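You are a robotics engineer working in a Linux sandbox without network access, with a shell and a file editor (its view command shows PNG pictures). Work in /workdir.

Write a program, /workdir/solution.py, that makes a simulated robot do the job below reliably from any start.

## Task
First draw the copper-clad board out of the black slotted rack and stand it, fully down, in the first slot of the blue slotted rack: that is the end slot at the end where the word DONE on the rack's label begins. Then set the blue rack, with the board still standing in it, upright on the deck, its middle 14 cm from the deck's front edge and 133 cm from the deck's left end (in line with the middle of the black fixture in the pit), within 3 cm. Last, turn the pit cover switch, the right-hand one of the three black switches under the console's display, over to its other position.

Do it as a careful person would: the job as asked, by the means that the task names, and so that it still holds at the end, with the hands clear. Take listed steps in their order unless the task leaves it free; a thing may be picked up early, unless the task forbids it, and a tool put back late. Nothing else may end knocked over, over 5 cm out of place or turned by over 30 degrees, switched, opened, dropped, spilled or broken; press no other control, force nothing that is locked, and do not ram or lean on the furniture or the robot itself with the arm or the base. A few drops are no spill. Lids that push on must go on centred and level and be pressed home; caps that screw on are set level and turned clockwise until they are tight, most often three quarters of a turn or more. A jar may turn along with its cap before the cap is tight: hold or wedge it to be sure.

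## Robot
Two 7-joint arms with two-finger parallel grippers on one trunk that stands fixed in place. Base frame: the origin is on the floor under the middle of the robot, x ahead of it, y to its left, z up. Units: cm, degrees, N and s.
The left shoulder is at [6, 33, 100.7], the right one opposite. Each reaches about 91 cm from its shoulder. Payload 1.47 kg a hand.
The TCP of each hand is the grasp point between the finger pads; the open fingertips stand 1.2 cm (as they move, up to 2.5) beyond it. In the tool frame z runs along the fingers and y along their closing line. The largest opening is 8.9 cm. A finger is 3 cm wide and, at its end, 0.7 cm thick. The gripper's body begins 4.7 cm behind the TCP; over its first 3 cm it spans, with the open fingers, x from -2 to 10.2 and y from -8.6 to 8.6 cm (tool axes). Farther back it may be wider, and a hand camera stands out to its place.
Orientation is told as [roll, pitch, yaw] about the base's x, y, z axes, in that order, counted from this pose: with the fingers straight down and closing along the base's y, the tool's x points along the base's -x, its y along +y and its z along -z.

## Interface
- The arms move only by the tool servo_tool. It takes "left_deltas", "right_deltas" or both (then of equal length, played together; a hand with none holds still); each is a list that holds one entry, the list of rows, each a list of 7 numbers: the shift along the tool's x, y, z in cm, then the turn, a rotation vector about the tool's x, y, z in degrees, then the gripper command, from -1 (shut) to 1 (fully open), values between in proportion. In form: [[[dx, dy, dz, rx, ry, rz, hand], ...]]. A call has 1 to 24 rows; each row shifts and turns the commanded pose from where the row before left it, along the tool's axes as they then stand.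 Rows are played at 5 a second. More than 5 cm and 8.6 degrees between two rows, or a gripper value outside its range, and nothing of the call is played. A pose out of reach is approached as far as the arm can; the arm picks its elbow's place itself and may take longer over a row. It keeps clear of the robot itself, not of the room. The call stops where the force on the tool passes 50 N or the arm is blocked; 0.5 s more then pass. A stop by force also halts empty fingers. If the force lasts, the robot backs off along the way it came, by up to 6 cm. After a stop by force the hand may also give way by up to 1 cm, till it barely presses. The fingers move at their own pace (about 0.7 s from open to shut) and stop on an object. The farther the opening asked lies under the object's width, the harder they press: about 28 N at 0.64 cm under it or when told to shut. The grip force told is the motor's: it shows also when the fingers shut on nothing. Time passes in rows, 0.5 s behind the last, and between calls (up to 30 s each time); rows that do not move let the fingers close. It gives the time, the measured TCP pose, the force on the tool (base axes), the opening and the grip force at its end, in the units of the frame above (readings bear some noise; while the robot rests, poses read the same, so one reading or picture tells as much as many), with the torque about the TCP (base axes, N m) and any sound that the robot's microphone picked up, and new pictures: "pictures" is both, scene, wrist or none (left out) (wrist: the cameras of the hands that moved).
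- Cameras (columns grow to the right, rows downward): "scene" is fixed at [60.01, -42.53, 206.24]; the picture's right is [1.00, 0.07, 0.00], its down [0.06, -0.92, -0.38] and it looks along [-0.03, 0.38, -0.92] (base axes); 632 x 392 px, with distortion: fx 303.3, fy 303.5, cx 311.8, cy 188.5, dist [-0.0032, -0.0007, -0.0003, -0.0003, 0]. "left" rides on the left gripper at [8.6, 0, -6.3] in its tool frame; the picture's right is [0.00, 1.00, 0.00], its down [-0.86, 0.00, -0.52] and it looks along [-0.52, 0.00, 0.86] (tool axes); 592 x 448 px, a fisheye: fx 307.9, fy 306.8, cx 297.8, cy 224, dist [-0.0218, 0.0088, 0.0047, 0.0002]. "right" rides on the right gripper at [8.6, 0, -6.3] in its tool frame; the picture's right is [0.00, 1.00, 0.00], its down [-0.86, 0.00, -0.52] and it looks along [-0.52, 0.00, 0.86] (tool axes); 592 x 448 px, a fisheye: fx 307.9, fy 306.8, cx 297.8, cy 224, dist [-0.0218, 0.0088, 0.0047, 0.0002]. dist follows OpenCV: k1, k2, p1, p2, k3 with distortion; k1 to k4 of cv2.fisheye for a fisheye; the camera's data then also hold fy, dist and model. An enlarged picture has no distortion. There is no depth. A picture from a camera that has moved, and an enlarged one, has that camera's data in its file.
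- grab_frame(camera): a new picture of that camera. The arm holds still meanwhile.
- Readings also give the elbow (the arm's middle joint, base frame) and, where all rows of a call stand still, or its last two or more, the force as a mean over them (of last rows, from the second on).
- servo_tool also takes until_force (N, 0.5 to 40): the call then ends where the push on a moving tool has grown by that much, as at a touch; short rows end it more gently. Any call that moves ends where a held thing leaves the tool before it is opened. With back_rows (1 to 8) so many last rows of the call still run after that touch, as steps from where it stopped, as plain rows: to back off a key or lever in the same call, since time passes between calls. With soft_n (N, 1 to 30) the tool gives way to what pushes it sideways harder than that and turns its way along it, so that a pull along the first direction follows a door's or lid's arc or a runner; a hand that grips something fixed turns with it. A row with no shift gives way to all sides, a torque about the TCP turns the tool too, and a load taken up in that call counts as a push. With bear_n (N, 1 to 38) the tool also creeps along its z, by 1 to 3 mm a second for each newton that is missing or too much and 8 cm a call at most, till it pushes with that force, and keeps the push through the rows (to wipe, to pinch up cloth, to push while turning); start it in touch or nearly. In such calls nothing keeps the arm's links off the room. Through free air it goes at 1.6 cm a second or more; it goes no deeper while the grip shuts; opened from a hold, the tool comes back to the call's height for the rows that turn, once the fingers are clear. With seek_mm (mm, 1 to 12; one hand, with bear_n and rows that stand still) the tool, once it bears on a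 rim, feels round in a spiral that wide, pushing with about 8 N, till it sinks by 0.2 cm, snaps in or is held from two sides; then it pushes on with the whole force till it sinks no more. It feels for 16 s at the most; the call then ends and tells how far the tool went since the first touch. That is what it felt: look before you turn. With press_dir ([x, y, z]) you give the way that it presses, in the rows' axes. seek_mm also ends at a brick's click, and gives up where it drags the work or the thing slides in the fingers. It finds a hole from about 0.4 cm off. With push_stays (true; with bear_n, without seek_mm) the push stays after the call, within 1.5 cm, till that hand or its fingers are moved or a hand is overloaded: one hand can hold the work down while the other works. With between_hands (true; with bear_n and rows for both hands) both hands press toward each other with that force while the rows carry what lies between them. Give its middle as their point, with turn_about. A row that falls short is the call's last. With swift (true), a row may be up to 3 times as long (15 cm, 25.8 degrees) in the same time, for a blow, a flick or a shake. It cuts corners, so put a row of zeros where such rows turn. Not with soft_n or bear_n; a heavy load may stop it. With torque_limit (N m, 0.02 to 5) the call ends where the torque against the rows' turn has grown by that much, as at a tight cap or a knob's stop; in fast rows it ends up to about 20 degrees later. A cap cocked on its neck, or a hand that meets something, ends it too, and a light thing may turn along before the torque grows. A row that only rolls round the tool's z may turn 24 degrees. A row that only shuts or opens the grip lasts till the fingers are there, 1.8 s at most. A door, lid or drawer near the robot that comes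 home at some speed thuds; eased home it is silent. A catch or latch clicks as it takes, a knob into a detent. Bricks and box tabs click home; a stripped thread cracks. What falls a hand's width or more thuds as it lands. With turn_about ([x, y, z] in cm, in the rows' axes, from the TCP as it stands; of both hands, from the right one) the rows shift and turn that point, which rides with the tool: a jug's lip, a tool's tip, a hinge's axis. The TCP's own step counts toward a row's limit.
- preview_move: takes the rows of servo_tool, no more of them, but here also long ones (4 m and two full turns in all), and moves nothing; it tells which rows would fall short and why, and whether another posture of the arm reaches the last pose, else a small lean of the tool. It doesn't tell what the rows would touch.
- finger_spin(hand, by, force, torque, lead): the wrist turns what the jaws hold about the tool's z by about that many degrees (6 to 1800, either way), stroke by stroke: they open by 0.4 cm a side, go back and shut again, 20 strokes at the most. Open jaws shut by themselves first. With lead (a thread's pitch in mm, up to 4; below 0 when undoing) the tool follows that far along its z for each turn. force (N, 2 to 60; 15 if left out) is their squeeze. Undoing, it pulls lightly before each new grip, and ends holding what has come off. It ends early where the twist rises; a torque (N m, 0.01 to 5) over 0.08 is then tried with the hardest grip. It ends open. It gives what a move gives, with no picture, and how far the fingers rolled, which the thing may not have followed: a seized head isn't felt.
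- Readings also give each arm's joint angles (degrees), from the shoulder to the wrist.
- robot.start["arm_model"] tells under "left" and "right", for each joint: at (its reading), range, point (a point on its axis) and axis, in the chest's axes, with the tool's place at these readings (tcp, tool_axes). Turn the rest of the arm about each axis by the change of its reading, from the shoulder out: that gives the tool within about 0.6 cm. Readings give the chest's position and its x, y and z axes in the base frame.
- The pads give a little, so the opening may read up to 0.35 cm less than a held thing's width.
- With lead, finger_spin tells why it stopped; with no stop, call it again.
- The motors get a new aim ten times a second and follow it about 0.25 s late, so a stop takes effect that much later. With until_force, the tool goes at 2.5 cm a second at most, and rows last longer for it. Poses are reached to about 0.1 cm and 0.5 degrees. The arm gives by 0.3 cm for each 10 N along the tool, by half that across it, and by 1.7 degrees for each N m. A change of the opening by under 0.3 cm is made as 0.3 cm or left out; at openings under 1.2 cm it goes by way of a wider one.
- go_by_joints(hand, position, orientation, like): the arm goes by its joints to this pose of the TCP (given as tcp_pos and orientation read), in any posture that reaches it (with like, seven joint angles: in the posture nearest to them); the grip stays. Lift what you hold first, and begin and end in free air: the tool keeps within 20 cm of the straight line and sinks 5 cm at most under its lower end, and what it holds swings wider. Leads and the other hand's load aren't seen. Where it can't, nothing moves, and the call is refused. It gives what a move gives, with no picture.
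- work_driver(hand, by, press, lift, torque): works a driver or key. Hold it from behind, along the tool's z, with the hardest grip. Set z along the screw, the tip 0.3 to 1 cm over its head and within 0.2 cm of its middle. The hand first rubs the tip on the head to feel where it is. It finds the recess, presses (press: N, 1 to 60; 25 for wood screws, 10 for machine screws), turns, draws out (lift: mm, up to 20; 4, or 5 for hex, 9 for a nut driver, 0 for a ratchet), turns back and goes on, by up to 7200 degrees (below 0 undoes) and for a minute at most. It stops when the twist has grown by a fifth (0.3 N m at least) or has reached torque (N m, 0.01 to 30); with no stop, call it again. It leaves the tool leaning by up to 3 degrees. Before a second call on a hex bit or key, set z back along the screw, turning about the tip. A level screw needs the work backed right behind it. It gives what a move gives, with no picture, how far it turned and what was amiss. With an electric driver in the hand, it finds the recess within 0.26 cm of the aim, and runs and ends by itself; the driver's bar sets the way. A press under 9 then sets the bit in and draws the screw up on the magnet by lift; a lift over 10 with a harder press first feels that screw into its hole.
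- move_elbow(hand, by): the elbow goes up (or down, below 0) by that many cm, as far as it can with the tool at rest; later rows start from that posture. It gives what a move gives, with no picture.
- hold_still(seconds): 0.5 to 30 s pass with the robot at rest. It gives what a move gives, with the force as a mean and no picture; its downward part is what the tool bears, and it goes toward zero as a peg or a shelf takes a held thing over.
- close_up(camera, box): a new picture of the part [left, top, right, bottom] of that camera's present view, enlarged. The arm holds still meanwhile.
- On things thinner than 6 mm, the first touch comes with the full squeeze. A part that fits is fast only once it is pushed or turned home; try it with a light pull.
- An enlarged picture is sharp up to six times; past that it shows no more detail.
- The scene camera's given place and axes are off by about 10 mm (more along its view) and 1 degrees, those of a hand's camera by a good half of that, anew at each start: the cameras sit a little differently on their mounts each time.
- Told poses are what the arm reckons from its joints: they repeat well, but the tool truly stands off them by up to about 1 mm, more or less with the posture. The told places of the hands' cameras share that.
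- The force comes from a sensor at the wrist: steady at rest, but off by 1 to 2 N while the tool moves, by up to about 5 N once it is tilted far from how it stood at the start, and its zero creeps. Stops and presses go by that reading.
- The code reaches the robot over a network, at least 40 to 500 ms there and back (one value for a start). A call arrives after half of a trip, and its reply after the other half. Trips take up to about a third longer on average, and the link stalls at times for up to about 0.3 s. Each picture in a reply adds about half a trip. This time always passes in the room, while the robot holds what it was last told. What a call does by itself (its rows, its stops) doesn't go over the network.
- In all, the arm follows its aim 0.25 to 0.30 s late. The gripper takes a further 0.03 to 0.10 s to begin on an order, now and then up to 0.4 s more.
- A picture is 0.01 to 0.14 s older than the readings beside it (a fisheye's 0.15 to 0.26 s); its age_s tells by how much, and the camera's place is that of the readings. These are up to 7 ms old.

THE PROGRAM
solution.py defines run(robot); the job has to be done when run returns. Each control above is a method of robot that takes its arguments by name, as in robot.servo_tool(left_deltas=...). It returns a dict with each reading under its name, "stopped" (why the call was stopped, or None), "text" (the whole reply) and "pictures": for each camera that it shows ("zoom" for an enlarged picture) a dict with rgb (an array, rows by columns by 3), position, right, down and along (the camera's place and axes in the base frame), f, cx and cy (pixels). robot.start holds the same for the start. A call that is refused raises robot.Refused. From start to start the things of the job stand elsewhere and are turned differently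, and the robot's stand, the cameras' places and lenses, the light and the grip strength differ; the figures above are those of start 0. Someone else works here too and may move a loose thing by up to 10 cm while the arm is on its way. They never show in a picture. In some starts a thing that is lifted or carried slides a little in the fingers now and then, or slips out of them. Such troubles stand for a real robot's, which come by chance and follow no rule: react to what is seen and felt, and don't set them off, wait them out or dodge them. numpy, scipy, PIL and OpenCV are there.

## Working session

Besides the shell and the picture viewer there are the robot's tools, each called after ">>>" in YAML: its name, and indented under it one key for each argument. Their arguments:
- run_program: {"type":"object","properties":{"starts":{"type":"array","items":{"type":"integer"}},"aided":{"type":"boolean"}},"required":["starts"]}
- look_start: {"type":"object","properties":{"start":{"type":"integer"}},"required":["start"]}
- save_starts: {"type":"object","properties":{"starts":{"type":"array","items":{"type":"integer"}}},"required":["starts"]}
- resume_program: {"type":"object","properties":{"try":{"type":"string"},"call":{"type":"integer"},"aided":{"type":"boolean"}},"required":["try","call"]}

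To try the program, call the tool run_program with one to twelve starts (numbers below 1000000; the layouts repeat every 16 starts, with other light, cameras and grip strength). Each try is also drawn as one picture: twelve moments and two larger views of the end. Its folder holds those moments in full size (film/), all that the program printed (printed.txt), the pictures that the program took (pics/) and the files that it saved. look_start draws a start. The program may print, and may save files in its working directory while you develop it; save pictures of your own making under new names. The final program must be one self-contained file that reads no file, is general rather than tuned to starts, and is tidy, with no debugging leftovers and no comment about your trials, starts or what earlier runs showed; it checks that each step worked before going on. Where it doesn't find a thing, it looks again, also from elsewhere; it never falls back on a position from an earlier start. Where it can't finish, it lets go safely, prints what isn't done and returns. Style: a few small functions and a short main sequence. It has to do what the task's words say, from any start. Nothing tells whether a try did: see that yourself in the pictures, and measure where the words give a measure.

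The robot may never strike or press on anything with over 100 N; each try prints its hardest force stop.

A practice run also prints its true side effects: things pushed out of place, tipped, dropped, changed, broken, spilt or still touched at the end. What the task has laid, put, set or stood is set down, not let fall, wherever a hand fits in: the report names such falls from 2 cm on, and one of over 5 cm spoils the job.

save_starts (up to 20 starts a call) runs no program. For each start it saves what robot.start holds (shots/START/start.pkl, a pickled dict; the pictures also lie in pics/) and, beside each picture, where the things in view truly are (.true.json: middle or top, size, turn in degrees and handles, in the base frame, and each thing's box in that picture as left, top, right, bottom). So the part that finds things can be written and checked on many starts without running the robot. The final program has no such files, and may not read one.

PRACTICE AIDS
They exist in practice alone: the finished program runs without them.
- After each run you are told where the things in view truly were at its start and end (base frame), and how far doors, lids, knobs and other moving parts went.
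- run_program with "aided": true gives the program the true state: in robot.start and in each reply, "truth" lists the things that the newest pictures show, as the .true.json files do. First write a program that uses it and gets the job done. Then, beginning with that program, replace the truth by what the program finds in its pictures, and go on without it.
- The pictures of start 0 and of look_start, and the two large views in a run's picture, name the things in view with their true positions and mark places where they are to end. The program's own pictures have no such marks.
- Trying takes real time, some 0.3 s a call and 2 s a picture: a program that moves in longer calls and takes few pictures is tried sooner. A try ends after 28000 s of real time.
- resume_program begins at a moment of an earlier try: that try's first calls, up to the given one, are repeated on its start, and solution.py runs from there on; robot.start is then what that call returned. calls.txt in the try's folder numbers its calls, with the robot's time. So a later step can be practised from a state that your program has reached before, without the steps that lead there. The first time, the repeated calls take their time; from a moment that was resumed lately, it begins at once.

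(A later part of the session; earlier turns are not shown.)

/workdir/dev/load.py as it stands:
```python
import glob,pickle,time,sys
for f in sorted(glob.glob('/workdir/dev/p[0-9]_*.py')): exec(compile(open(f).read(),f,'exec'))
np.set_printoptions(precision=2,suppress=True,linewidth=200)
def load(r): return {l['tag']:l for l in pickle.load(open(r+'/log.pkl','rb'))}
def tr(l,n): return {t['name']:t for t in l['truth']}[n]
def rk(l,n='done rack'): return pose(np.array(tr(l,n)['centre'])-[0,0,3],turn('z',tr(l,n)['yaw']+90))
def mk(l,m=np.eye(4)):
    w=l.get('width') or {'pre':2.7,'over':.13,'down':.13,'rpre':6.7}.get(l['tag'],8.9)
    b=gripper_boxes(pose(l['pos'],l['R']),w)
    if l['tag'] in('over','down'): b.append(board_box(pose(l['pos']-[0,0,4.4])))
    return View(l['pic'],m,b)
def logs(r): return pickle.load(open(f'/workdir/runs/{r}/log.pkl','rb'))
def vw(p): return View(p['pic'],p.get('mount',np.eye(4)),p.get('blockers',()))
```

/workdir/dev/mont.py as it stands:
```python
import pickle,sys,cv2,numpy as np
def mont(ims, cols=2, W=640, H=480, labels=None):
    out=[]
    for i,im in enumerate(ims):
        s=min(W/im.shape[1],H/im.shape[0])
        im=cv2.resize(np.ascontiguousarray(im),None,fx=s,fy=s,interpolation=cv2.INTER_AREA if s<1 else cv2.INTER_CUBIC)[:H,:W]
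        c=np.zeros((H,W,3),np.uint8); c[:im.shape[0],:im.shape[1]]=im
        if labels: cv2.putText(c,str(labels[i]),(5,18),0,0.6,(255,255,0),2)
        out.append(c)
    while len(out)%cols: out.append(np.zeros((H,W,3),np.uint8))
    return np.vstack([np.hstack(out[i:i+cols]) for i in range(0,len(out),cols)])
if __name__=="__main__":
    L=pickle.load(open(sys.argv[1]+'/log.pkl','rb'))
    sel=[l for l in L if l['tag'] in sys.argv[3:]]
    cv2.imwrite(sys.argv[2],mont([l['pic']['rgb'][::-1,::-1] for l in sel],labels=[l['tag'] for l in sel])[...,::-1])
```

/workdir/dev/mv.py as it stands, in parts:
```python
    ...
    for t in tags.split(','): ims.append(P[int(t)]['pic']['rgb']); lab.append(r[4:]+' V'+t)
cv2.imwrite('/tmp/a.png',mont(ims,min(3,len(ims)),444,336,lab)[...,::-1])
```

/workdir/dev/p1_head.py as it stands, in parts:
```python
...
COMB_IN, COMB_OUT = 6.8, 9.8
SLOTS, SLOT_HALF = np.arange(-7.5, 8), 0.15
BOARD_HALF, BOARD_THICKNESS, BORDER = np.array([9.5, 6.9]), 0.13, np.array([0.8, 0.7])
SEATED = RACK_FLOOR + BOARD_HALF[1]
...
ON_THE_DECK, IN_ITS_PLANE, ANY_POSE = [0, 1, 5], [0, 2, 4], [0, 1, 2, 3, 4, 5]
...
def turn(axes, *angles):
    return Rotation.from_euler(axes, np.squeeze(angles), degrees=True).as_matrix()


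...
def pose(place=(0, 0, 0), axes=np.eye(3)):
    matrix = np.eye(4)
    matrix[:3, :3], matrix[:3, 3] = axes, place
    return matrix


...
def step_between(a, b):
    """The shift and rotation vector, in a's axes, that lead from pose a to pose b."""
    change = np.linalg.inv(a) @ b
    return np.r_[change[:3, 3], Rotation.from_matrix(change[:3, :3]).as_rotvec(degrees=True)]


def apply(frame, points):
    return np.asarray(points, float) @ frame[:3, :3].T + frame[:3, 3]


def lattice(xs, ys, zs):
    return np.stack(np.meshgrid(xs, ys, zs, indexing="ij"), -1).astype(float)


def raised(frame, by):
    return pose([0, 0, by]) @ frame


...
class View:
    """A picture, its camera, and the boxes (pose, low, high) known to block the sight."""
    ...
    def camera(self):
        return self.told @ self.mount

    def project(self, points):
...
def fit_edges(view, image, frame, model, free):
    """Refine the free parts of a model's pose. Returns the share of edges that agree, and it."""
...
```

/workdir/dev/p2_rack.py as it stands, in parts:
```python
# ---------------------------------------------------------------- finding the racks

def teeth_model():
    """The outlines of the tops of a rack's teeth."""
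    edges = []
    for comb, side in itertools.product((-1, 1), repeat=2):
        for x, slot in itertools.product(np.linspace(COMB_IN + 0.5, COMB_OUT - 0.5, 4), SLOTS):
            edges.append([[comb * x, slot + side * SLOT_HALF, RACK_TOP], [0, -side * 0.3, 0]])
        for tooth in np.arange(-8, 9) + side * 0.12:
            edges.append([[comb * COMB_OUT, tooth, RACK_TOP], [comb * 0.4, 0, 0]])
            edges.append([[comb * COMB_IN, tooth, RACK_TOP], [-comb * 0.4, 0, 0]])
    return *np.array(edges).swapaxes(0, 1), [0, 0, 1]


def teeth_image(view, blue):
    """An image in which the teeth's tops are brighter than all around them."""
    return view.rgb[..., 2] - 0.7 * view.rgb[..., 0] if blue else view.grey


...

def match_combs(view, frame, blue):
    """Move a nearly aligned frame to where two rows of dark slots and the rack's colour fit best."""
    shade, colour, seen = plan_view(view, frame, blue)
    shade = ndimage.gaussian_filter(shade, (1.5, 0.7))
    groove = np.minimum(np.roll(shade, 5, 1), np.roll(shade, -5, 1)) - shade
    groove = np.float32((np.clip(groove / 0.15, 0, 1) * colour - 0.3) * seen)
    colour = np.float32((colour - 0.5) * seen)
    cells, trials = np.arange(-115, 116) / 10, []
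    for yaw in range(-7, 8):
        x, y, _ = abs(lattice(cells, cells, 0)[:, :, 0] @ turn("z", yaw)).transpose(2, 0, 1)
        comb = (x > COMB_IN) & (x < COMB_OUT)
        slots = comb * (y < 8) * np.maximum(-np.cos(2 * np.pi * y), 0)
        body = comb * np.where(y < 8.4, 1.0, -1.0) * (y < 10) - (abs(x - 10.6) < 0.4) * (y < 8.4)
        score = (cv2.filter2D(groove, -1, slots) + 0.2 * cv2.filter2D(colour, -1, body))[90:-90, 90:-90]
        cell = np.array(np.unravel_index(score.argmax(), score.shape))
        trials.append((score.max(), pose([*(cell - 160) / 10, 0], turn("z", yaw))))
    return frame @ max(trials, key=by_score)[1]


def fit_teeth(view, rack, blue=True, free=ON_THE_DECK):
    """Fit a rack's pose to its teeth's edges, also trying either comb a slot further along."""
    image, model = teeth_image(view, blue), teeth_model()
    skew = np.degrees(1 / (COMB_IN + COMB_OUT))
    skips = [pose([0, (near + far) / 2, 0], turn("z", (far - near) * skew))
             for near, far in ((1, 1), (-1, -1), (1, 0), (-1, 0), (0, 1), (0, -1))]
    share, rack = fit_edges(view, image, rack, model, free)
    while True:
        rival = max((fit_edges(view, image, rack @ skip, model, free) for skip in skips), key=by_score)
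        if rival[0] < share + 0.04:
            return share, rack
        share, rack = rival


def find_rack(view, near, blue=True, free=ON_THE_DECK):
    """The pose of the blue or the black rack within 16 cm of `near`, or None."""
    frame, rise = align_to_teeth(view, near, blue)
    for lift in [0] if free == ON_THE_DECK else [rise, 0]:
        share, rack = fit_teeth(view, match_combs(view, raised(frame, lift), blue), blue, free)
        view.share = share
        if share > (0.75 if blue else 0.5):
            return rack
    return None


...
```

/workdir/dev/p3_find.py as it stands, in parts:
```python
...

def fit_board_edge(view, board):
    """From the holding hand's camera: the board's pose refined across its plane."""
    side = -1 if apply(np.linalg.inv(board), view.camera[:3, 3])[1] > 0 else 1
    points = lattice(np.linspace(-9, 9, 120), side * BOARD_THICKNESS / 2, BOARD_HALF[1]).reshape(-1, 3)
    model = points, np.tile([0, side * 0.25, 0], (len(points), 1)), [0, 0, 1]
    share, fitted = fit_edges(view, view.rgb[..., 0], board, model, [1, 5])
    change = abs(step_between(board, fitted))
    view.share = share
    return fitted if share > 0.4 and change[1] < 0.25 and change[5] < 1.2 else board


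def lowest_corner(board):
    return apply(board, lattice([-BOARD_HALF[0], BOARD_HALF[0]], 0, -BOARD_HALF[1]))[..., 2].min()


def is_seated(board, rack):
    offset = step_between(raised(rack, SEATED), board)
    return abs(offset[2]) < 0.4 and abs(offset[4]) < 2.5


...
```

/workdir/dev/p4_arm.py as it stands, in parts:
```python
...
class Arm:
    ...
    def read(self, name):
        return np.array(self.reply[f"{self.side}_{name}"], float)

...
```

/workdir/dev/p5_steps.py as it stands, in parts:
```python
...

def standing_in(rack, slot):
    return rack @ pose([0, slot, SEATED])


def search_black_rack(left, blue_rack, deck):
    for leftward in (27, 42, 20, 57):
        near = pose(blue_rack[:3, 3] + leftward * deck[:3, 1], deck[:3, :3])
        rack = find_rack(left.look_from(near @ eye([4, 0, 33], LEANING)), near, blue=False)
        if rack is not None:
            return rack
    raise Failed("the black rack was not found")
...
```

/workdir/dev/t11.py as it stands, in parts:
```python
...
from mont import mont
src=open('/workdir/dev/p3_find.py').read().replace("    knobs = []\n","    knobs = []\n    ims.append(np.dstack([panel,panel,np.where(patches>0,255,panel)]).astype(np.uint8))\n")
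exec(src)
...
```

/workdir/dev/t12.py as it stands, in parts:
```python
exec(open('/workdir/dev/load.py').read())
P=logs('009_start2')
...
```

```bash
cd /workdir; cat > dev/sh.sh <<'E'
#!/bin/bash
grep -v "grab_frame" /workdir/runs/$1/full.txt | sed 's/  */ /g; s/ T\[[^]]*\]//; s/ q\[[^]]*\]//; s/servo_tool//; s/\[ /[/g; s/ \]/]/g; s/copper-clad //; s/ (left hand).*//; s/^ //'
E
chmod +x dev/sh.sh; dev/sh.sh 010_start0 | grep -v "^#\|^>" | cut -c1-150 | head -50; for s in 2 5 10; do echo == $s; dev/sh.sh 010_start$s | grep "solve_mount\|survey_deck\|hover_over" | grep -v ">$"| grep "="; dev/sh.sh 010_start$s | tail -7; done
```

```text
TRUE board [65. 23.6 93.7 4.45 0.]
TRUE done rack [60.5 -7.3 89. 0. -9.]
TRUE first cover switch [92. 5. 105. 0.]
TRUE waiting rack [65. 16. 89. 0. -9.]
= find_rack V1 -> P[62.21 -6. 82.63 -0.57 -0.6 -0.48] 1.000
= glimpse_blue_rack -> P[62.21 -6. 82.63 0. 0. -0.48] 
= find_rack V2 -> P[60.56 -7.38 85.68 0.07 -0.43 -1.07] 0.978
= search_blue_rack -> P[60.56 -7.38 85.68 0. 0. -1.07] 
= find_rack V3 -> P[60.61 -7.36 85.72 0.25 -0.34 -1.08] 0.969
= find_rack V4 -> P[60.62 -7.42 85.76 0.21 -0.28 -1.1] 0.948
= find_rack V5 -> P[60.59 -7.49 85.75 0.14 -0.34 -1.08] 0.966
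= find_rack V6 -> P[60.57 -7.51 85.74 0.47 -0.28 -1.06] 0.954
= find_rack V7 -> P[60.6 -7.51 85.71 0.12 -0.46 -1.1] 0.941
= solve_mount -> (P[-0.1 0.01 -0.22 -0.36 0.41 -1.46], P[60.53 -7.43 85.96 0. 0. 0.39], 0.224) 
= calibrate -> (P[60.53 -7.43 85.96 0. 0. 0.39], (V3, V4, V5, V6, V7)) 
= find_front_edge -> P[41.5 -0. 85.96 0. 0. -0.] 
= find_deck_corner V8 -> P[41.5 99.94 85.96 0. 0. -0.] 0.030
= survey_deck -> P[41.5 99.94 85.96 0. 0. -0.] 
= find_rack V9 -> P[60.34 -7.29 86.2 -0.43 0.11 -0.32] 0.937
= find_rack V10 -> P[60.28 -7.26 86.18 -0.32 -0.12 -0.29] 0.956
= find_rack V11 -> P[60.26 -7.35 86.16 -0.22 -0.26 -0.34] 0.985
= find_rack V12 -> P[60.28 -7.37 86.18 -0.41 -0.15 -0.36] 0.977
= solve_mount -> (P[-0.31 -0.35 -0. -0.36 0.25 -0.11], P[60.47 -7.38 86.04 0. 0. -0.07], 0.290) 
= calibrate -> (P[60.47 -7.38 86.04 0. 0. -0.07], (V9, V10, V11, V12)) 
= first_slot V9 -> 7.500 0.000
= find_rack V13 -> P[65.09 15.9 85.96 0. 0. 0.4] 0.768
= search_black_rack -> P[65.09 15.9 85.96 0. 0. 0.4] 
= find_rack V14 -> P[65.11 15.82 85.96 0. 0. 0.5] 0.852
= board_slot V14 -> 7.500 (0.976, 7.800, 0.388)
= hover_over_board -> P[65.04 23.32 93.56 0. 0. 0.5] 
TRUE board [65. 23.5 93.7 4.5 0.]
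= take_board -> P[-1.77 -0. 3.81 180. -25. -0.] 
TRUE board [65. 23.5 100.2 4.5 0.]
= fit_board_face V15 -> P[65.03 23.35 100.28 0. 0.03 0.4] (0.241, 0.938)
= watch_board -> P[-1.5 0. 3.62 180. -24.83 -0.] 
= draw_up -> P[-1.5 0. 3.62 180. -24.83 -0.] 
TRUE board [62.5 11.9 100. 4.5 0.]
TRUE board [60.1 0.4 99.7 4.5 0.]
TRUE board [60.2 0.4 99.6 4.5 0.]
= find_rack V16 -> P[60.57 -7.5 85.96 0. 0. 0.51] 0.967
= fit_board_face V17 -> P[60.14 0.29 99.58 -0.09 -0.15 -0.04] (0.268, 0.969)
= watch_board -> P[-1.53 -0. 3.69 180. -24.65 -0.] 
TRUE board [60.2 0.3 99.2 4.5 0.]
TRUE board [60.4 0.2 99.4 4.5 0.]
= line_up -> (P[60.57 -7.5 85.96 0. 0. 0.51], P[-1.53 -0. 3.69 180. -24.65 -0.]) 
TRUE board [60.5 0.2 98.9 4.5 0.]
TRUE board [60.5 0.2 100.1 4.5 0.]
= fit_board_face V18 -> P[60.5 0.05 100.08 -0.09 -0.25 0.46] (0.266, 0.984)
= watch_board -> P[-1.53 0. 3.66 180. -24.55 -0.] 
= draw_up -> P[-1.53 0. 3.66 180. -24.55 -0.] 
== 2
= solve_mount -> (P[-0.08 0.27 -0.39 0.04 0.12 0.21], P[57.7 -10.25 85.86 0. 0. 0.18], 0.189) 
= survey_deck -> P[36.58 100.29 85.86 0. 0. -0.1] 
= solve_mount -> (P[-0.09 0.46 -0.27 0.31 0.07 -0.57], P[57.49 -10.15 86.08 0. 0. 0.08], 0.242) 
= hover_over_board -> P[60.07 23.58 93.46 0. 0. 0.35] 
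#89  right t=188.1 [41.81 -32.42 97.43] [0.1 0.1 90.] F[-0.4 0. -0.1] w6.66 
= carry_rack -> P[50.34 -32.74 85.76 0. 0. -0.1] 
#90  right t=190.1 [44.26 -35.93 107.89] [0.1 0.1 90.] F[-0.3 0. 0.] w6.66 
= find_rack V27 -> P[50.21 -32.81 85.86 0. 0. 0.] 0.786
#92  right t=194.4 [50.16 -45.32 112.61] [-0.1 -34.9 90.2] F[-0.6 0.3 -0.1] w6.66 
= fit_board_face V28 -> P[50.43 -25.31 94.31 0. -0.25 0.] (0.191, 0.500)
= is_seated -> False 
== 5
= solve_mount -> (P[0.03 0.05 0.29 -0.09 -0.18 -0.54], P[53.45 -6.39 85.93 0. 0. 0.42], 0.189) 
= survey_deck -> P[31.6 99.92 85.93 0. 0. -0.] 
= solve_mount -> (P[-1. -0.13 -0.12 -0. 0.22 -0.61], P[53.36 -6.37 86.04 0. 0. -0.4], 0.259) 
= hover_over_board -> P[54.99 23.4 93.53 0. 0. 0.49] 
#65  right t=150.7 [36.93 -32.46 97.56] [0. -0.3 90.] F[-0.3 -0.4 -0.2] w6.68 
= carry_rack -> P[45.6 -33.08 85.83 0. 0. -0.] 
#66  right t=152.6 [39.55 -36.05 107.89] [0.3 0. 90.] F[0.1 -0.4 -0.3] w6.68 
= find_rack V22 -> P[45.43 -33.08 85.93 0. 0. -0.39] 0.893
#68  right t=157.1 [45.35 -45.42 112.68] [0. -34.8 89.5] F[1.3 0. -0.8] w6.68 
= fit_board_face V23 -> P[45.19 -25.58 94.24 0. 0.06 -0.39] (0.189, 0.453)
= is_seated -> False 
== 10
= solve_mount -> (P[-0. 0.49 -0.19 -0.45 0.45 -0.32], P[55.69 -19.55 85.94 0. 0. 0.26], 0.243) 
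= survey_deck -> P[36.17 95.04 85.94 0. 0. 0.2] 
= solve_mount -> (P[0.52 0.31 0.61 0.19 0.52 -0.72], P[55.54 -19.62 85.95 0. 0. -0.07], 0.202) 
= hover_over_board -> P[59.95 18.59 93.54 0. 0. 0.22] 
#90  right t=184.9 [42.15 -37.4 97.45] [-0.1 -0.4 90.2] F[0.4 0. 0.] w6.66 
= carry_rack -> P[50.63 -37.91 85.84 0. 0. 0.2] 
#91  right t=186.7 [44.68 -40.9 107.84] [-0.1 -0.4 90.2] F[0.2 -0.1 -0.2] w6.66 
= find_rack V28 -> P[50.6 -37.94 85.94 0. 0. 0.16] 0.943
#93  right t=191.1 [50.62 -50.24 112.59] [-0.1 -35.3 90.5] F[0.4 0. 0.1] w6.66 
= fit_board_face V29 -> P[50.42 -30.44 93.96 0. 0.2 0.16] (0.187, 0.422)
= is_seated -> False 
```

```bash
cd /workdir && cat > dev/t13.py <<'E'
exec(open('/workdir/dev/load.py').read())
from mont import mont
ims=[]
for r in sys.argv[1:]:
    P=logs(r); print(r); first=True
    for i,p in enumerate(P):
        if len(p.get('blockers',()))==6 and p['calls'][0][0]=='find_rack' and 'blue' not in p['calls'][0][2]:
            v=vw(p); B=v.blockers.pop()[0]; c=apply(np.linalg.inv(B),v.camera[:3,3]); out=[]
            for side,z in ((-1,1),(1,1),(np.sign(c[1]),-1)):
                pts=lattice(np.linspace(-9,9,120),side*.065,6.9*z).reshape(-1,3)
                sh,f=fit_edges(v,v.rgb[...,0],B,(pts,np.tile([0,side*(.2 if z>0 else .5),0],(120,1)),[0,0,1]),[1,5])
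                out.append(np.r_[step_between(B,f)[[1,5]],sh])
            print('  ',i,c,*out)
            if first:
                u=int(v.project(apply(B,[5,0,6.9]))[0]); ims.append(cv2.resize(np.ascontiguousarray(p['pic']['rgb'][10:330,u-18:u+18].swapaxes(0,1)),None,fx=4,fy=5,interpolation=cv2.INTER_NEAREST)); first=False
cv2.imwrite('/tmp/a.png',np.vstack(ims)[...,::-1])
E
python3 dev/t13.py 010_start{0,2,5,10}; for s in 0 2 5 10; do echo == $s; dev/sh.sh 010_start$s | grep -v TRUE | grep -B1 -A1 "= line_up" | cut -c1-110 | grep -v "^--"; done
```

```text
010_start0
   16 [ 5.06  0.16 13.4 ] [0.01 0.8  1.  ] [0.   0.69 1.  ] [-0.06  0.73  1.  ]
   19 [ 5.17  0.16 13.4 ] [0.01 0.81 1.  ] [0.   0.69 1.  ] [-0.08  0.77  1.  ]
   22 [ 5.13  0.15 13.41] [-0.01  0.81  1.  ] [-0.03  0.77  1.  ] [-0.14  0.79  1.  ]
   25 [ 5.09  0.15 13.41] [-0.02  0.86  1.  ] [-0.04  0.84  1.  ] [-0.15  0.88  1.  ]
   28 [ 5.14  0.11 13.42] [-0.05  0.85  1.  ] [-0.06  0.8   1.  ] [-0.2   1.35  1.  ]
   30 [ 5.32  0.13 13.72] [-0.04  0.86  1.  ] [-0.05  0.77  1.  ] [-0.18  1.22  0.98]
010_start2
   16 [ 5.05  0.13 13.45] [0.02 0.3  1.  ] [0.02 0.2  1.  ] [-0.08  0.5   1.  ]
   19 [ 4.83  0.11 13.45] [-0.02  0.42  1.  ] [-0.02  0.31  1.  ] [-0.12  0.27  1.  ]
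   22 [ 4.87  0.1  13.45] [-0.02  0.36  1.  ] [-0.02  0.28  1.  ] [-0.15  0.92  0.96]
010_start5
   17 [ 4.84 -0.02 14.19] [-0.05  0.5   1.  ] [-0.06  0.51  1.  ] [-0.12  0.38  1.  ]
010_start10
   17 [ 4.61  0.05 13.72] [-0. -0.  0.] [-0. -0.  0.] [-0. -0.  0.]
   20 [ 4.7   0.07 13.57] [-0. -0.  0.] [-0. -0.  0.] [ 0.9  -9.49  0.25]
   23 [ 4.67  0.07 13.64] [-0. -0.  0.] [-0. -0.  0.] [-0. -0.  0.]
== 0
#42  left t=106.4 [60.25 0.03 103.33] [0.1 24.8 -179.5] F[0.3 0.2 -1.6] w0.13 
= line_up -> (P[60.57 -7.5 85.96 0. 0. 0.51], P[-1.53 -0. 3.69 180. -24.65 -0.]) 
#43  left t=108.5 [60.4 0.03 102.84] [0.1 24.7 -179.5] F[0.8 0.1 0.2] w0.13 2.5 STOP stopped in row 7
#49  left t=118.2 [60.32 0.1 103.34] [0.1 24.3 -179.4] F[0.4 0.5 -1.8] w0.13 
= line_up -> (P[60.6 -7.49 85.96 0. 0. 0.48], P[-1.48 0. 3.7 180. -24.52 -0.]) 
#50  left t=120.2 [60.25 0.05 102.86] [0.2 24.7 -179.5] F[0.5 0.2 -0.4] w0.13 2.5 STOP stopped in row 7
#57  left t=130.9 [60.47 -0.06 103.22] [0.2 24.1 -179.4] F[0.4 0.4 -1.3] w0.13 
= line_up -> (P[60.58 -7.49 85.96 0. 0. 0.45], P[-1.51 0. 3.65 180. -24.49 -0.]) 
#58  left t=133.0 [60.49 -0.04 102.72] [0.2 23.9 -179.4] F[1. 0.2 0.4] w0.13 2.5 STOP stopped in row 7
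#66  left t=145.3 [60.28 0.1 103.31] [-0.4 24.7 -179.7] F[0.6 0.3 -1.8] w0.13 
= line_up -> (P[60.58 -7.51 85.96 0. 0. 0.5], P[-1.54 0. 3.67 180. -24.42 -0.]) 
#67  left t=147.4 [60.34 0.07 102.83] [-0.4 24.9 -179.6] F[0.7 0.1 0.1] w0.13 2.5 STOP stopped in row 7
#76  left t=161.8 [60.39 -0.14 103.6] [0.2 23.5 -179.4] F[0.5 0.1 -1.4] w0.13 
= line_up -> (P[60.6 -7.5 85.96 0. 0. 0.46], P[-1.63 0. 3.99 180. -23.86 -0.]) 
#77  left t=163.8 [60.41 -0.18 103.22] [0.2 24. -179.4] F[0.4 0.2 0.1] w0.13 2.5 STOP stopped in row 6
== 2
#49  left t=114.3 [57.58 -2.74 103.03] [-0.3 24.6 -179.7] F[0.3 -0.1 -1.3] w0.14 
= line_up -> (P[57.71 -10.14 85.86 0. 0. 0.24], P[-1.39 0. 3.48 180. -24.6 -0.]) 
#50  left t=116.0 [57.51 -2.81 102.65] [-0.3 24.4 -179.7] F[0.4 0. 0.2] w0.14 2.5 STOP stopped in row 5
#59  left t=128.5 [57.49 -2.66 102.98] [-0.3 24.6 -179.7] F[0.3 -0.1 -1.3] w0.14 
= line_up -> (P[57.69 -10.16 85.86 0. 0. 0.25], P[-1.44 0. 3.46 180. -24.59 -0.]) 
#60  left t=130.1 [57.53 -2.64 102.67] [-0.3 24.7 -179.7] F[0.2 -0.2 0.3] w0.14 2.5 STOP stopped in row 5
#71  left t=145.4 [57.49 -2.78 102.98] [-0.3 24.5 -179.7] F[0.3 -0.2 -1.2] w0.14 
= line_up -> (P[57.71 -10.15 85.86 0. 0. 0.2], P[-1.4 0. 3.49 180. -24.52 -0.]) 
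#72  left t=148.3 [57.5 -2.84 101.68] [-0.4 24.5 -179.8] F[0.3 0.3 -1.3] w0.14 2.5
== 5
#46  left t=106.0 [53.36 1.09 104.55] [0.1 24.2 -179.5] F[-0.1 0.6 -2.5] w0.13 
= line_up -> (P[53.5 -6.44 85.93 0. 0. 0.49], P[-2.03 -0. 4.87 180. -24.6 -0.]) 
#47  left t=108.8 [53.32 1.04 103.29] [0. 24.2 -179.7] F[0.2 1.2 -2.5] w0.13 2.5
== 10
#47  left t=111.2 [55.74 -12.03 103.4] [0.2 25.1 -179.7] F[1. 0.1 -0.3] w0.14 
= line_up -> (P[55.72 -19.56 85.94 0. 0. 0.37], P[-1.72 0. 3.71 180. -25.11 -0.]) 
#48  left t=113.0 [55.76 -12.06 103.02] [0.2 25.3 -179.7] F[0.9 -0.2 1.] w0.14 2.5 STOP stopped in row 6
#60  left t=128.6 [55.58 -11.88 103.41] [0.4 25.2 -179.6] F[0.6 0.2 -0.6] w0.14 
= line_up -> (P[55.73 -19.56 85.94 0. 0. 0.35], P[-1.71 0. 3.75 180. -25.14 -0.]) 
#61  left t=130.1 [55.6 -11.92 103.03] [0.4 25.2 -179.6] F[1.2 0.1 0.7] w0.14 2.5 STOP stopped in row 5
#72  left t=144.4 [55.55 -12.19 103.43] [-0.1 25.3 -179.9] F[0.9 0.1 -0.4] w0.14 
= line_up -> (P[55.72 -19.59 85.94 0. 0. 0.37], P[-1.69 0. 3.74 180. -25.12 -0.]) 
#73  left t=147.2 [55.52 -12.2 102.11] [-0.2 25.3 -179.9] F[0.8 0.1 -0.5] w0.14 2.5
```

View /tmp/a.png

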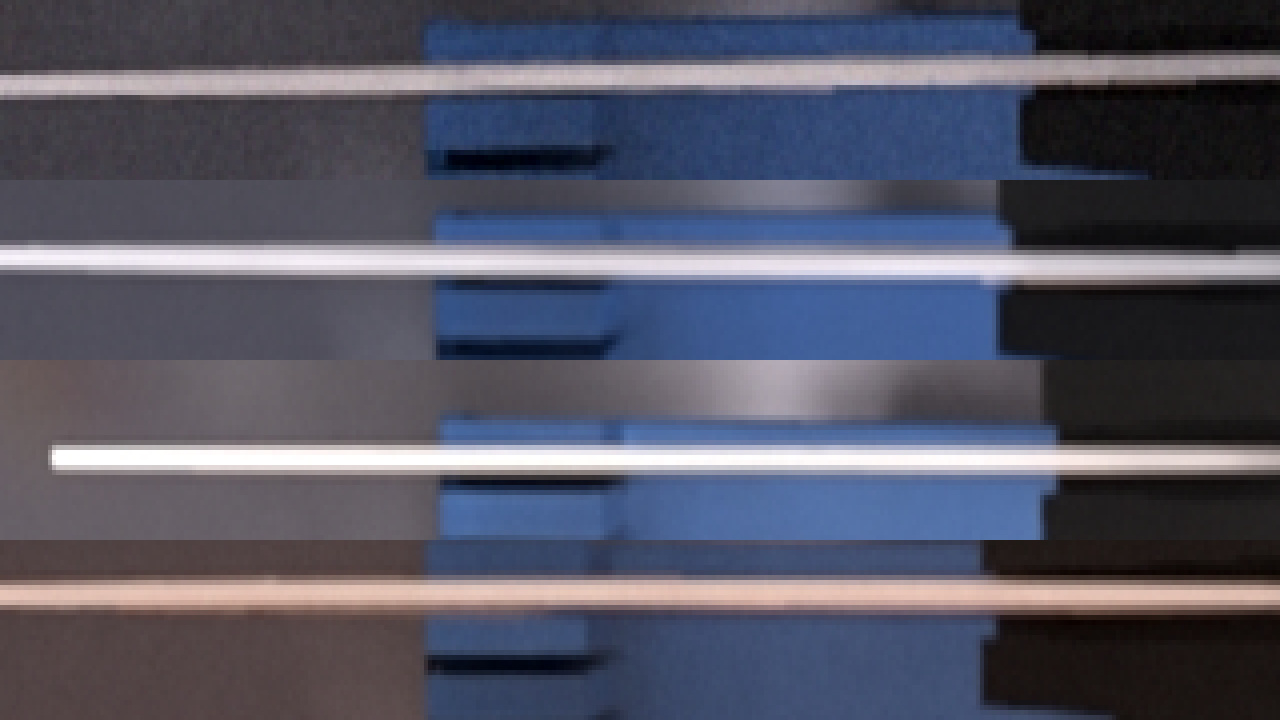

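```bash
cd /workdir && cat > dev/t14.py <<'E'
exec(open('/workdir/dev/load.py').read())
P=logs('009_start2'); Q=logs('010_start2')
m=Q[16]['mount']; print(step_between(pose(),m))
for L,idx in ((P,(3,4,5,6,7,16,18,20)),(Q,(3,4,5,6,7,16,19,22))):
    for i in idx:
        v=vw(L[i]); v.mount=m; sh,s=fit_teeth(v,pose([57.7,-10.22,85.86])); sh,s6=fit_teeth(v,s,True,ANY_POSE)
        tool=v.blockers[0][0]
        print(i,step_between(pose(),s)[[0,1,5]],step_between(pose(),s6),round(sh,2),'cam in tool',step_between(tool,v.told),L[i]['pic'].get('age_s'),v.told[:3,3])
print({k:v for k,v in Q[16]['pic'].items() if k!='rgb'})
E
python3 dev/t14.py; grep "left t=" runs/010_start2/full.txt | sed -n '16,20p' | cut -c1-170
```

```text
[-0.08  0.27 -0.39  0.04  0.12  0.21]
3 [ 57.7  -10.25   0.17] [ 57.72 -10.25  85.81   0.06  -0.24   0.2 ] 0.95 cam in tool [  8.63  -0.02  -6.24 -24.35 -24.46  87.51] 0.239 [ 57.93  -4.2  121.4 ]
4 [ 57.68 -10.24   0.17] [ 57.67 -10.25  85.85  -0.05   0.06   0.16] 0.93 cam in tool [  8.63  -0.05  -6.25 -24.31 -24.46  87.43] 0.235 [ 57.98  -9.16 110.38]
5 [ 57.7  -10.24   0.23] [ 57.7  -10.24  85.83   0.06   0.02   0.23] 0.95 cam in tool [  8.57  -0.05  -6.26 -24.35 -24.49  87.4 ] 0.23 [ 57.94  -7.21 113.41]
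6 [ 57.73 -10.24   0.19] [ 57.71 -10.24  85.86   0.01   0.16   0.15] 0.95 cam in tool [  8.59  -0.06  -6.22 -24.44 -24.48  87.47] 0.223 [ 48.9   -2.21 114.43]
7 [ 57.69 -10.26   0.15] [ 57.69 -10.29  85.82  -0.15   0.04   0.14] 0.95 cam in tool [  8.62  -0.05  -6.25 -24.31 -24.43  87.51] 0.215 [ 55.93  -0.15 112.34]
16 [ 57.72 -10.27   0.26] [ 57.73 -10.29  85.85  -0.19  -0.15   0.3 ] 0.95 cam in tool [  8.65  -0.04  -6.24 -24.37 -24.51  87.46] 0.222 [ 61.81  -2.57 112.31]
18 [ 57.69 -10.27   0.31] [ 57.69 -10.29  85.85  -0.23   0.03   0.27] 0.96 cam in tool [  8.62  -0.06  -6.24 -24.44 -24.47  87.44] 0.217 [ 62.69  -2.5  112.13]
20 [ 57.68 -10.28   0.31] [ 57.68 -10.25  85.9    0.28  -0.14   0.39] 0.88 cam in tool [  8.62  -0.04  -6.22 -24.34 -24.49  87.48] 0.226 [ 61.88  -2.55 112.43]
3 [ 57.7  -10.24   0.19] [ 57.71 -10.25  85.82  -0.02  -0.12   0.2 ] 0.95 cam in tool [  8.63  -0.06  -6.24 -24.36 -24.47  87.51] 0.232 [ 57.95  -4.2  121.34]
4 [ 57.69 -10.25   0.16] [ 57.69 -10.25  85.89  -0.1    0.07   0.16] 0.93 cam in tool [  8.65  -0.04  -6.27 -24.38 -24.49  87.49] 0.208 [ 57.95  -9.17 110.41]
5 [ 57.72 -10.25   0.23] [ 57.72 -10.24  85.88   0.04   0.02   0.23] 0.95 cam in tool [  8.63  -0.02  -6.28 -24.41 -24.51  87.49] 0.22 [ 57.96  -7.23 113.38]
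6 [ 57.7  -10.25   0.18] [ 57.68 -10.24  85.89   0.01   0.14   0.15] 0.94 cam in tool [  8.6   -0.05  -6.27 -24.36 -24.53  87.47] 0.236 [ 48.94  -2.2  114.32]
7 [ 57.73 -10.25   0.17] [ 57.73 -10.27  85.86  -0.16   0.04   0.15] 0.95 cam in tool [  8.68  -0.06  -6.28 -24.29 -24.43  87.47] 0.218 [ 55.9   -0.17 112.38]
16 [ 57.71 -10.14   0.24] [ 57.72 -10.17  85.77   0.14   0.02   0.29] 0.94 cam in tool [  8.63  -0.05  -6.24 -24.43 -24.48  87.48] 0.217 [ 62.77  -2.21 112.89]
19 [ 57.69 -10.16   0.25] [ 57.71 -10.21  85.74   0.03  -0.03   0.31] 0.94 cam in tool [  8.59  -0.03  -6.26 -24.35 -24.47  87.44] 0.218 [ 62.75  -2.41 112.83]
22 [ 57.71 -10.15   0.2 ] [ 57.72 -10.2   85.75   0.03   0.08   0.24] 0.95 cam in tool [  8.62  -0.02  -6.26 -24.37 -24.46  87.47] 0.235 [ 62.78  -2.67 112.74]
{'position': array([ 62.77,  -2.21, 112.89]), 'right': array([ 0.01, -1.  ,  0.  ]), 'down': array([-0.99, -0.01,  0.12]), 'along': array([-0.12, -0.  , -0.99]), 'f': 307.9, 'cx': 297.8, 'cy': 224.0, 'fy': 306.8, 'dist': array([-0.02,  0.01,  0.  ,  0.  ]), 'model': 'fisheye', 'age_s': 0.217, 'no': 16}
    #37 servo_tool left t=92.5 [ 58.83  11.86 103.9 ] [  -0.2   24.7 -179.7] F[ 0.2 -0.1 -1.2] T[0.01 0.03 0.  ] w0.14 q[  94   72 -112  106   73   81  -18] 2.5
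    #38 servo_tool left t=98.0 [ 57.79   0.12 103.67] [   0.1   24.3 -179.5] F[ 0.4  0.  -1.2] T[ 0.01  0.05 -0.01] w0.14 q[  95   74 -109   93   73   83   -3] 2.5
    #39 servo_tool left t=100.2 [ 57.47  -2.32 103.65] [   0.1   24.3 -179.5] F[ 0.4 -0.1 -1.4] T[ 0.    0.05 -0.01] w0.14 q[  95   75 -109   90   74   84    0] 2.5
    #42 servo_tool left t=105.0 [ 57.53  -2.3  103.14] [   0.1   24.3 -179.5] F[ 0.3 -0.1 -1.2] T[0.02 0.05 0.01] w0.14 q[  95   75 -109   90   74   84    0] 
    #43 servo_tool left t=106.5 [ 57.47  -2.66 103.02] [  -0.3   24.6 -179.7] F[ 0.3 -0.1 -1.2] T[0.01 0.05 0.01] w0.14 q[  95   75 -109   90   74   84    0] 
```

```bash
cd /workdir && python3 - <<'E'
def sub(s,a,b,n=1):
    assert a in s,a
    return s.replace(a,b)
s=open('dev/p2_rack.py').read()
s=sub(s,'''def teeth_model():
    """The outlines of the tops of a rack's teeth."""''','''def teeth_model(slots=SLOTS):
    """The outlines of the tops of a rack's teeth round its empty slots."""''')
s=sub(s,"COMB_OUT - 0.5, 4), SLOTS):","COMB_OUT - 0.5, 4), slots):")
s=sub(s,"for tooth in np.arange(-8, 9) + side * 0.12:","for tooth in slots + side * 0.38:")
s=sub(s,"def match_combs(view, frame, blue):","def match_combs(view, frame, blue, slots):")
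a=s.index("        x, y, _ = abs(lattice"); b=s.index("        cell = np.array")
s=s[:a]+'''        x, y, _ = (lattice(cells, cells, 0)[:, :, 0] @ turn("z", yaw)).transpose(2, 0, 1)
        combs = np.float32((abs(x) > COMB_IN) & (abs(x) < COMB_OUT) & (abs(y - slots.mean()) < len(slots) / 2))
        score = cv2.filter2D(groove, -1, combs * np.maximum(-np.cos(2 * np.pi * y), 0))
        score = (score + 0.2 * cv2.filter2D(colour, -1, combs))[90:-90, 90:-90]
'''+s[b:]
s=sub(s,"def fit_teeth(view, rack, blue=True, free=ON_THE_DECK):","def fit_teeth(view, rack, blue=True, free=ON_THE_DECK, slots=SLOTS):")
s=sub(s,"image, model = teeth_image(view, blue), teeth_model()","image, model = teeth_image(view, blue), teeth_model(slots)")
s=sub(s,"def find_rack(view, near, blue=True, free=ON_THE_DECK):","def find_rack(view, near, blue=True, free=ON_THE_DECK, slots=SLOTS):")
s=sub(s,"match_combs(view, raised(frame, lift), blue), blue, free)","match_combs(view, raised(frame, lift), blue, slots), blue, free, slots)")
open('dev/p2_rack.py','w').write(s)

s=open('dev/p3_find.py').read()
a=s.index("def fit_board_edge"); b=s.index("def lowest_corner")
s=s[:a]+'''def fit_board_edge(view, board):
    """From the holding hand's camera: the board's pose refined across its plane."""
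    side = -1 if step_between(board, view.camera)[1] > 0 else 1
    points = lattice(np.linspace(0, 9, 90), side * BOARD_THICKNESS / 2, BOARD_HALF[1]).reshape(-1, 3)
    model = points, np.tile([0, side * 0.25, 0], (len(points), 1)), [0, 0, 1]
    share, fitted = fit_edges(View(view.picture, view.mount), view.rgb[..., 0], board, model, [1, 5])
    change = abs(step_between(board, fitted))
    view.share = share, step_between(board, fitted)[[1, 5]]
    return fitted if share > 0.4 and change[1] < 0.3 and change[5] < 1.8 else board


'''+s[b:]
a=s.index("def is_seated"); b=s.index("# ------",a)
s=s[:a]+'''def standing_in(rack, slot):
    return rack @ pose([0, slot, SEATED])


def is_seated(board, rack, slot):
    offset = abs(step_between(standing_in(rack, slot), board))
    return np.all(offset < [0.7, 0.35, 0.35, 3, 2, 2])


'''+s[b:]
open('dev/p3_find.py','w').write(s)
E
cat > dev/t15.py <<'E'
exec(open('/workdir/dev/load.py').read())
import re
for r in sys.argv[1:]:
    P=logs(r); print(r); txt=open(f'/workdir/runs/{r}/full.txt').read()
    k=txt.find('> place_rack'); full=int(re.search(r' V(\d+)',txt[k:]).group(1)) if k>0 else 999
    for i,p in enumerate(P):
        for name,a,kw in p.get('calls',[])[:1]:
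            if name!='find_rack': continue
            v=vw(p)
            if i>=full: kw['slots']=SLOTS[:-1]
            s=find_rack(v,*a,**kw); T=rk(p,'done rack' if kw.get('blue',True) else 'waiting rack')
            print(' ',i,None if s is None else step_between(T,s)[[0,1,5]],'%.2f'%v.share,end=';')
            if len(v.blockers)==6 and 'blue' not in kw: fit_board_edge(v,v.blockers[-1][0]); print(' edge',*v.share,end=';')
    print()
E
python3 dev/t15.py 010_start{0,2} > /tmp/o1 & python3 dev/t15.py 010_start{5,10}; wait; cat /tmp/o1
```

```text
010_start5
  1 [1.14 0.95 0.52] 1.00;  2 [ 0.14 -0.12 -0.05] 0.97;  3 [ 0.17 -0.12 -0.07] 0.98;  4 [ 0.16 -0.06 -0.1 ] 0.92;  5 [ 0.08 -0.14 -0.12] 0.96;  6 [-0.02 -0.1  -0.17] 0.95;  7 [ 0.18 -0.01 -0.09] 0.95;  9 [-0.06  0.01 -0.4 ] 0.96;  10 [-0.96  0.18 -1.06] 0.98;  11 [-0.97 -0.14 -0.96] 0.98;  12 [-1.08  0.19 -0.77] 0.98;  13 [ 0.03 -0.03  0.42] 0.75;  14 [ 0.05 -0.1   0.47] 0.87;  17 [ 0.1  -0.04  0.49] 1.00; edge 1.0 [-0.06  0.53];  21 [-0.04  0.1  -0.38] 0.99;  22 [ 0.03  0.12 -0.39] 0.92;
010_start10
  1 [2.1  0.23 0.38] 1.00;  2 [0.76 0.31 0.02] 0.95;  3 [ 0.76  0.39 -0.04] 0.96;  4 [ 0.72  0.39 -0.05] 0.98;  5 [ 0.66  0.31 -0.12] 0.94;  6 [ 0.64 -0.09 -0.09] 0.95;  7 [ 0.72  0.15 -0.08] 0.95;  8 [ 0.61  0.39 -0.  ] 0.94;  10 [-0.2   0.05 -0.02] 0.93;  11 [ 0.58 -0.45 -0.98] 0.90;  12 [ 0.72 -0.23 -0.98] 0.99;  13 [ 0.45 -0.52 -0.9 ] 0.98;  14 [-0.07  0.21  0.25] 0.80;  15 [-0.01  0.09  0.21] 0.72;  17 [0.02 0.14 0.39] 0.93; edge 1.0 [0.16 0.38];  20 [0.03 0.14 0.36] 0.93; edge 1.0 [0.18 0.3 ];  23 [0.02 0.11 0.37] 0.93; edge 1.0 [0.17 0.41];  27 [-0.19  0.09 -0.02] 0.97;  28 [-0.2   0.06  0.16] 0.98;
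010_start0
  1 [ 1.7   1.3  -0.48] 1.00;  2 [ 0.06 -0.08 -1.07] 0.98;  3 [ 0.11 -0.06 -1.08] 0.97;  4 [ 0.13 -0.12 -1.1 ] 0.95;  5 [ 0.09 -0.19 -1.08] 0.97;  6 [ 0.08 -0.21 -1.06] 0.96;  7 [ 0.1  -0.22 -1.1 ] 0.94;  9 [-0.05 -0.12 -0.09] 0.95;  10 [-0.22  0.05 -0.3 ] 0.96;  11 [-0.24 -0.05 -0.33] 0.98;  12 [-0.22 -0.08 -0.37] 0.98;  13 [ 0.09 -0.1   0.4 ] 0.78;  14 [ 0.12 -0.18  0.5 ] 0.86;  16 [ 0.07 -0.2   0.51] 0.97; edge 0.9888888888888889 [0.01 0.8 ];  19 [ 0.1  -0.19  0.48] 0.98; edge 0.9777777777777777 [0.01 0.81];  22 [ 0.08 -0.19  0.46] 0.98; edge 0.9888888888888889 [-0.01  0.81];  25 [ 0.08 -0.21  0.5 ] 0.89; edge 0.9888888888888889 [-0.02  0.87];  28 [ 0.08 -0.21  0.46] 0.98; edge 0.9888888888888889 [-0.05  0.85];  30 [ 0.1  -0.2   0.47] 0.97; edge 1.0 [-0.04  0.85];
010_start2
  1 [ 0.32 -0.91  0.12] 1.00;  2 [ 0.29 -0.05  0.36] 0.95;  3 [ 0.33 -0.05  0.39] 0.96;  4 [ 0.3  -0.07  0.36] 0.94;  5 [ 0.29 -0.17  0.43] 0.96;  6 [ 0.4  -0.12  0.38] 0.96;  7 [ 0.34 -0.13  0.33] 0.94;  9 [-0.13  0.02  0.06] 0.92;  10 [-0.2  -0.08 -0.46] 0.94;  11 [-0.19 -0.03 -0.44] 0.99;  12 [-0.33  0.24 -0.23] 0.99;  13 [0.09 0.1  0.19] 0.79;  14 [0.12 0.07 0.38] 0.76;  16 [0.11 0.06 0.24] 0.92; edge 0.9666666666666667 [0.02 0.31];  19 [0.09 0.04 0.25] 0.90; edge 0.9888888888888889 [-0.02  0.41];  22 [0.1  0.05 0.2 ] 0.94; edge 0.9777777777777777 [-0.02  0.36];  26 [-0.12  0.16  0.05] 0.83;  27 [-0.09  0.2   0.01] 0.84;
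```

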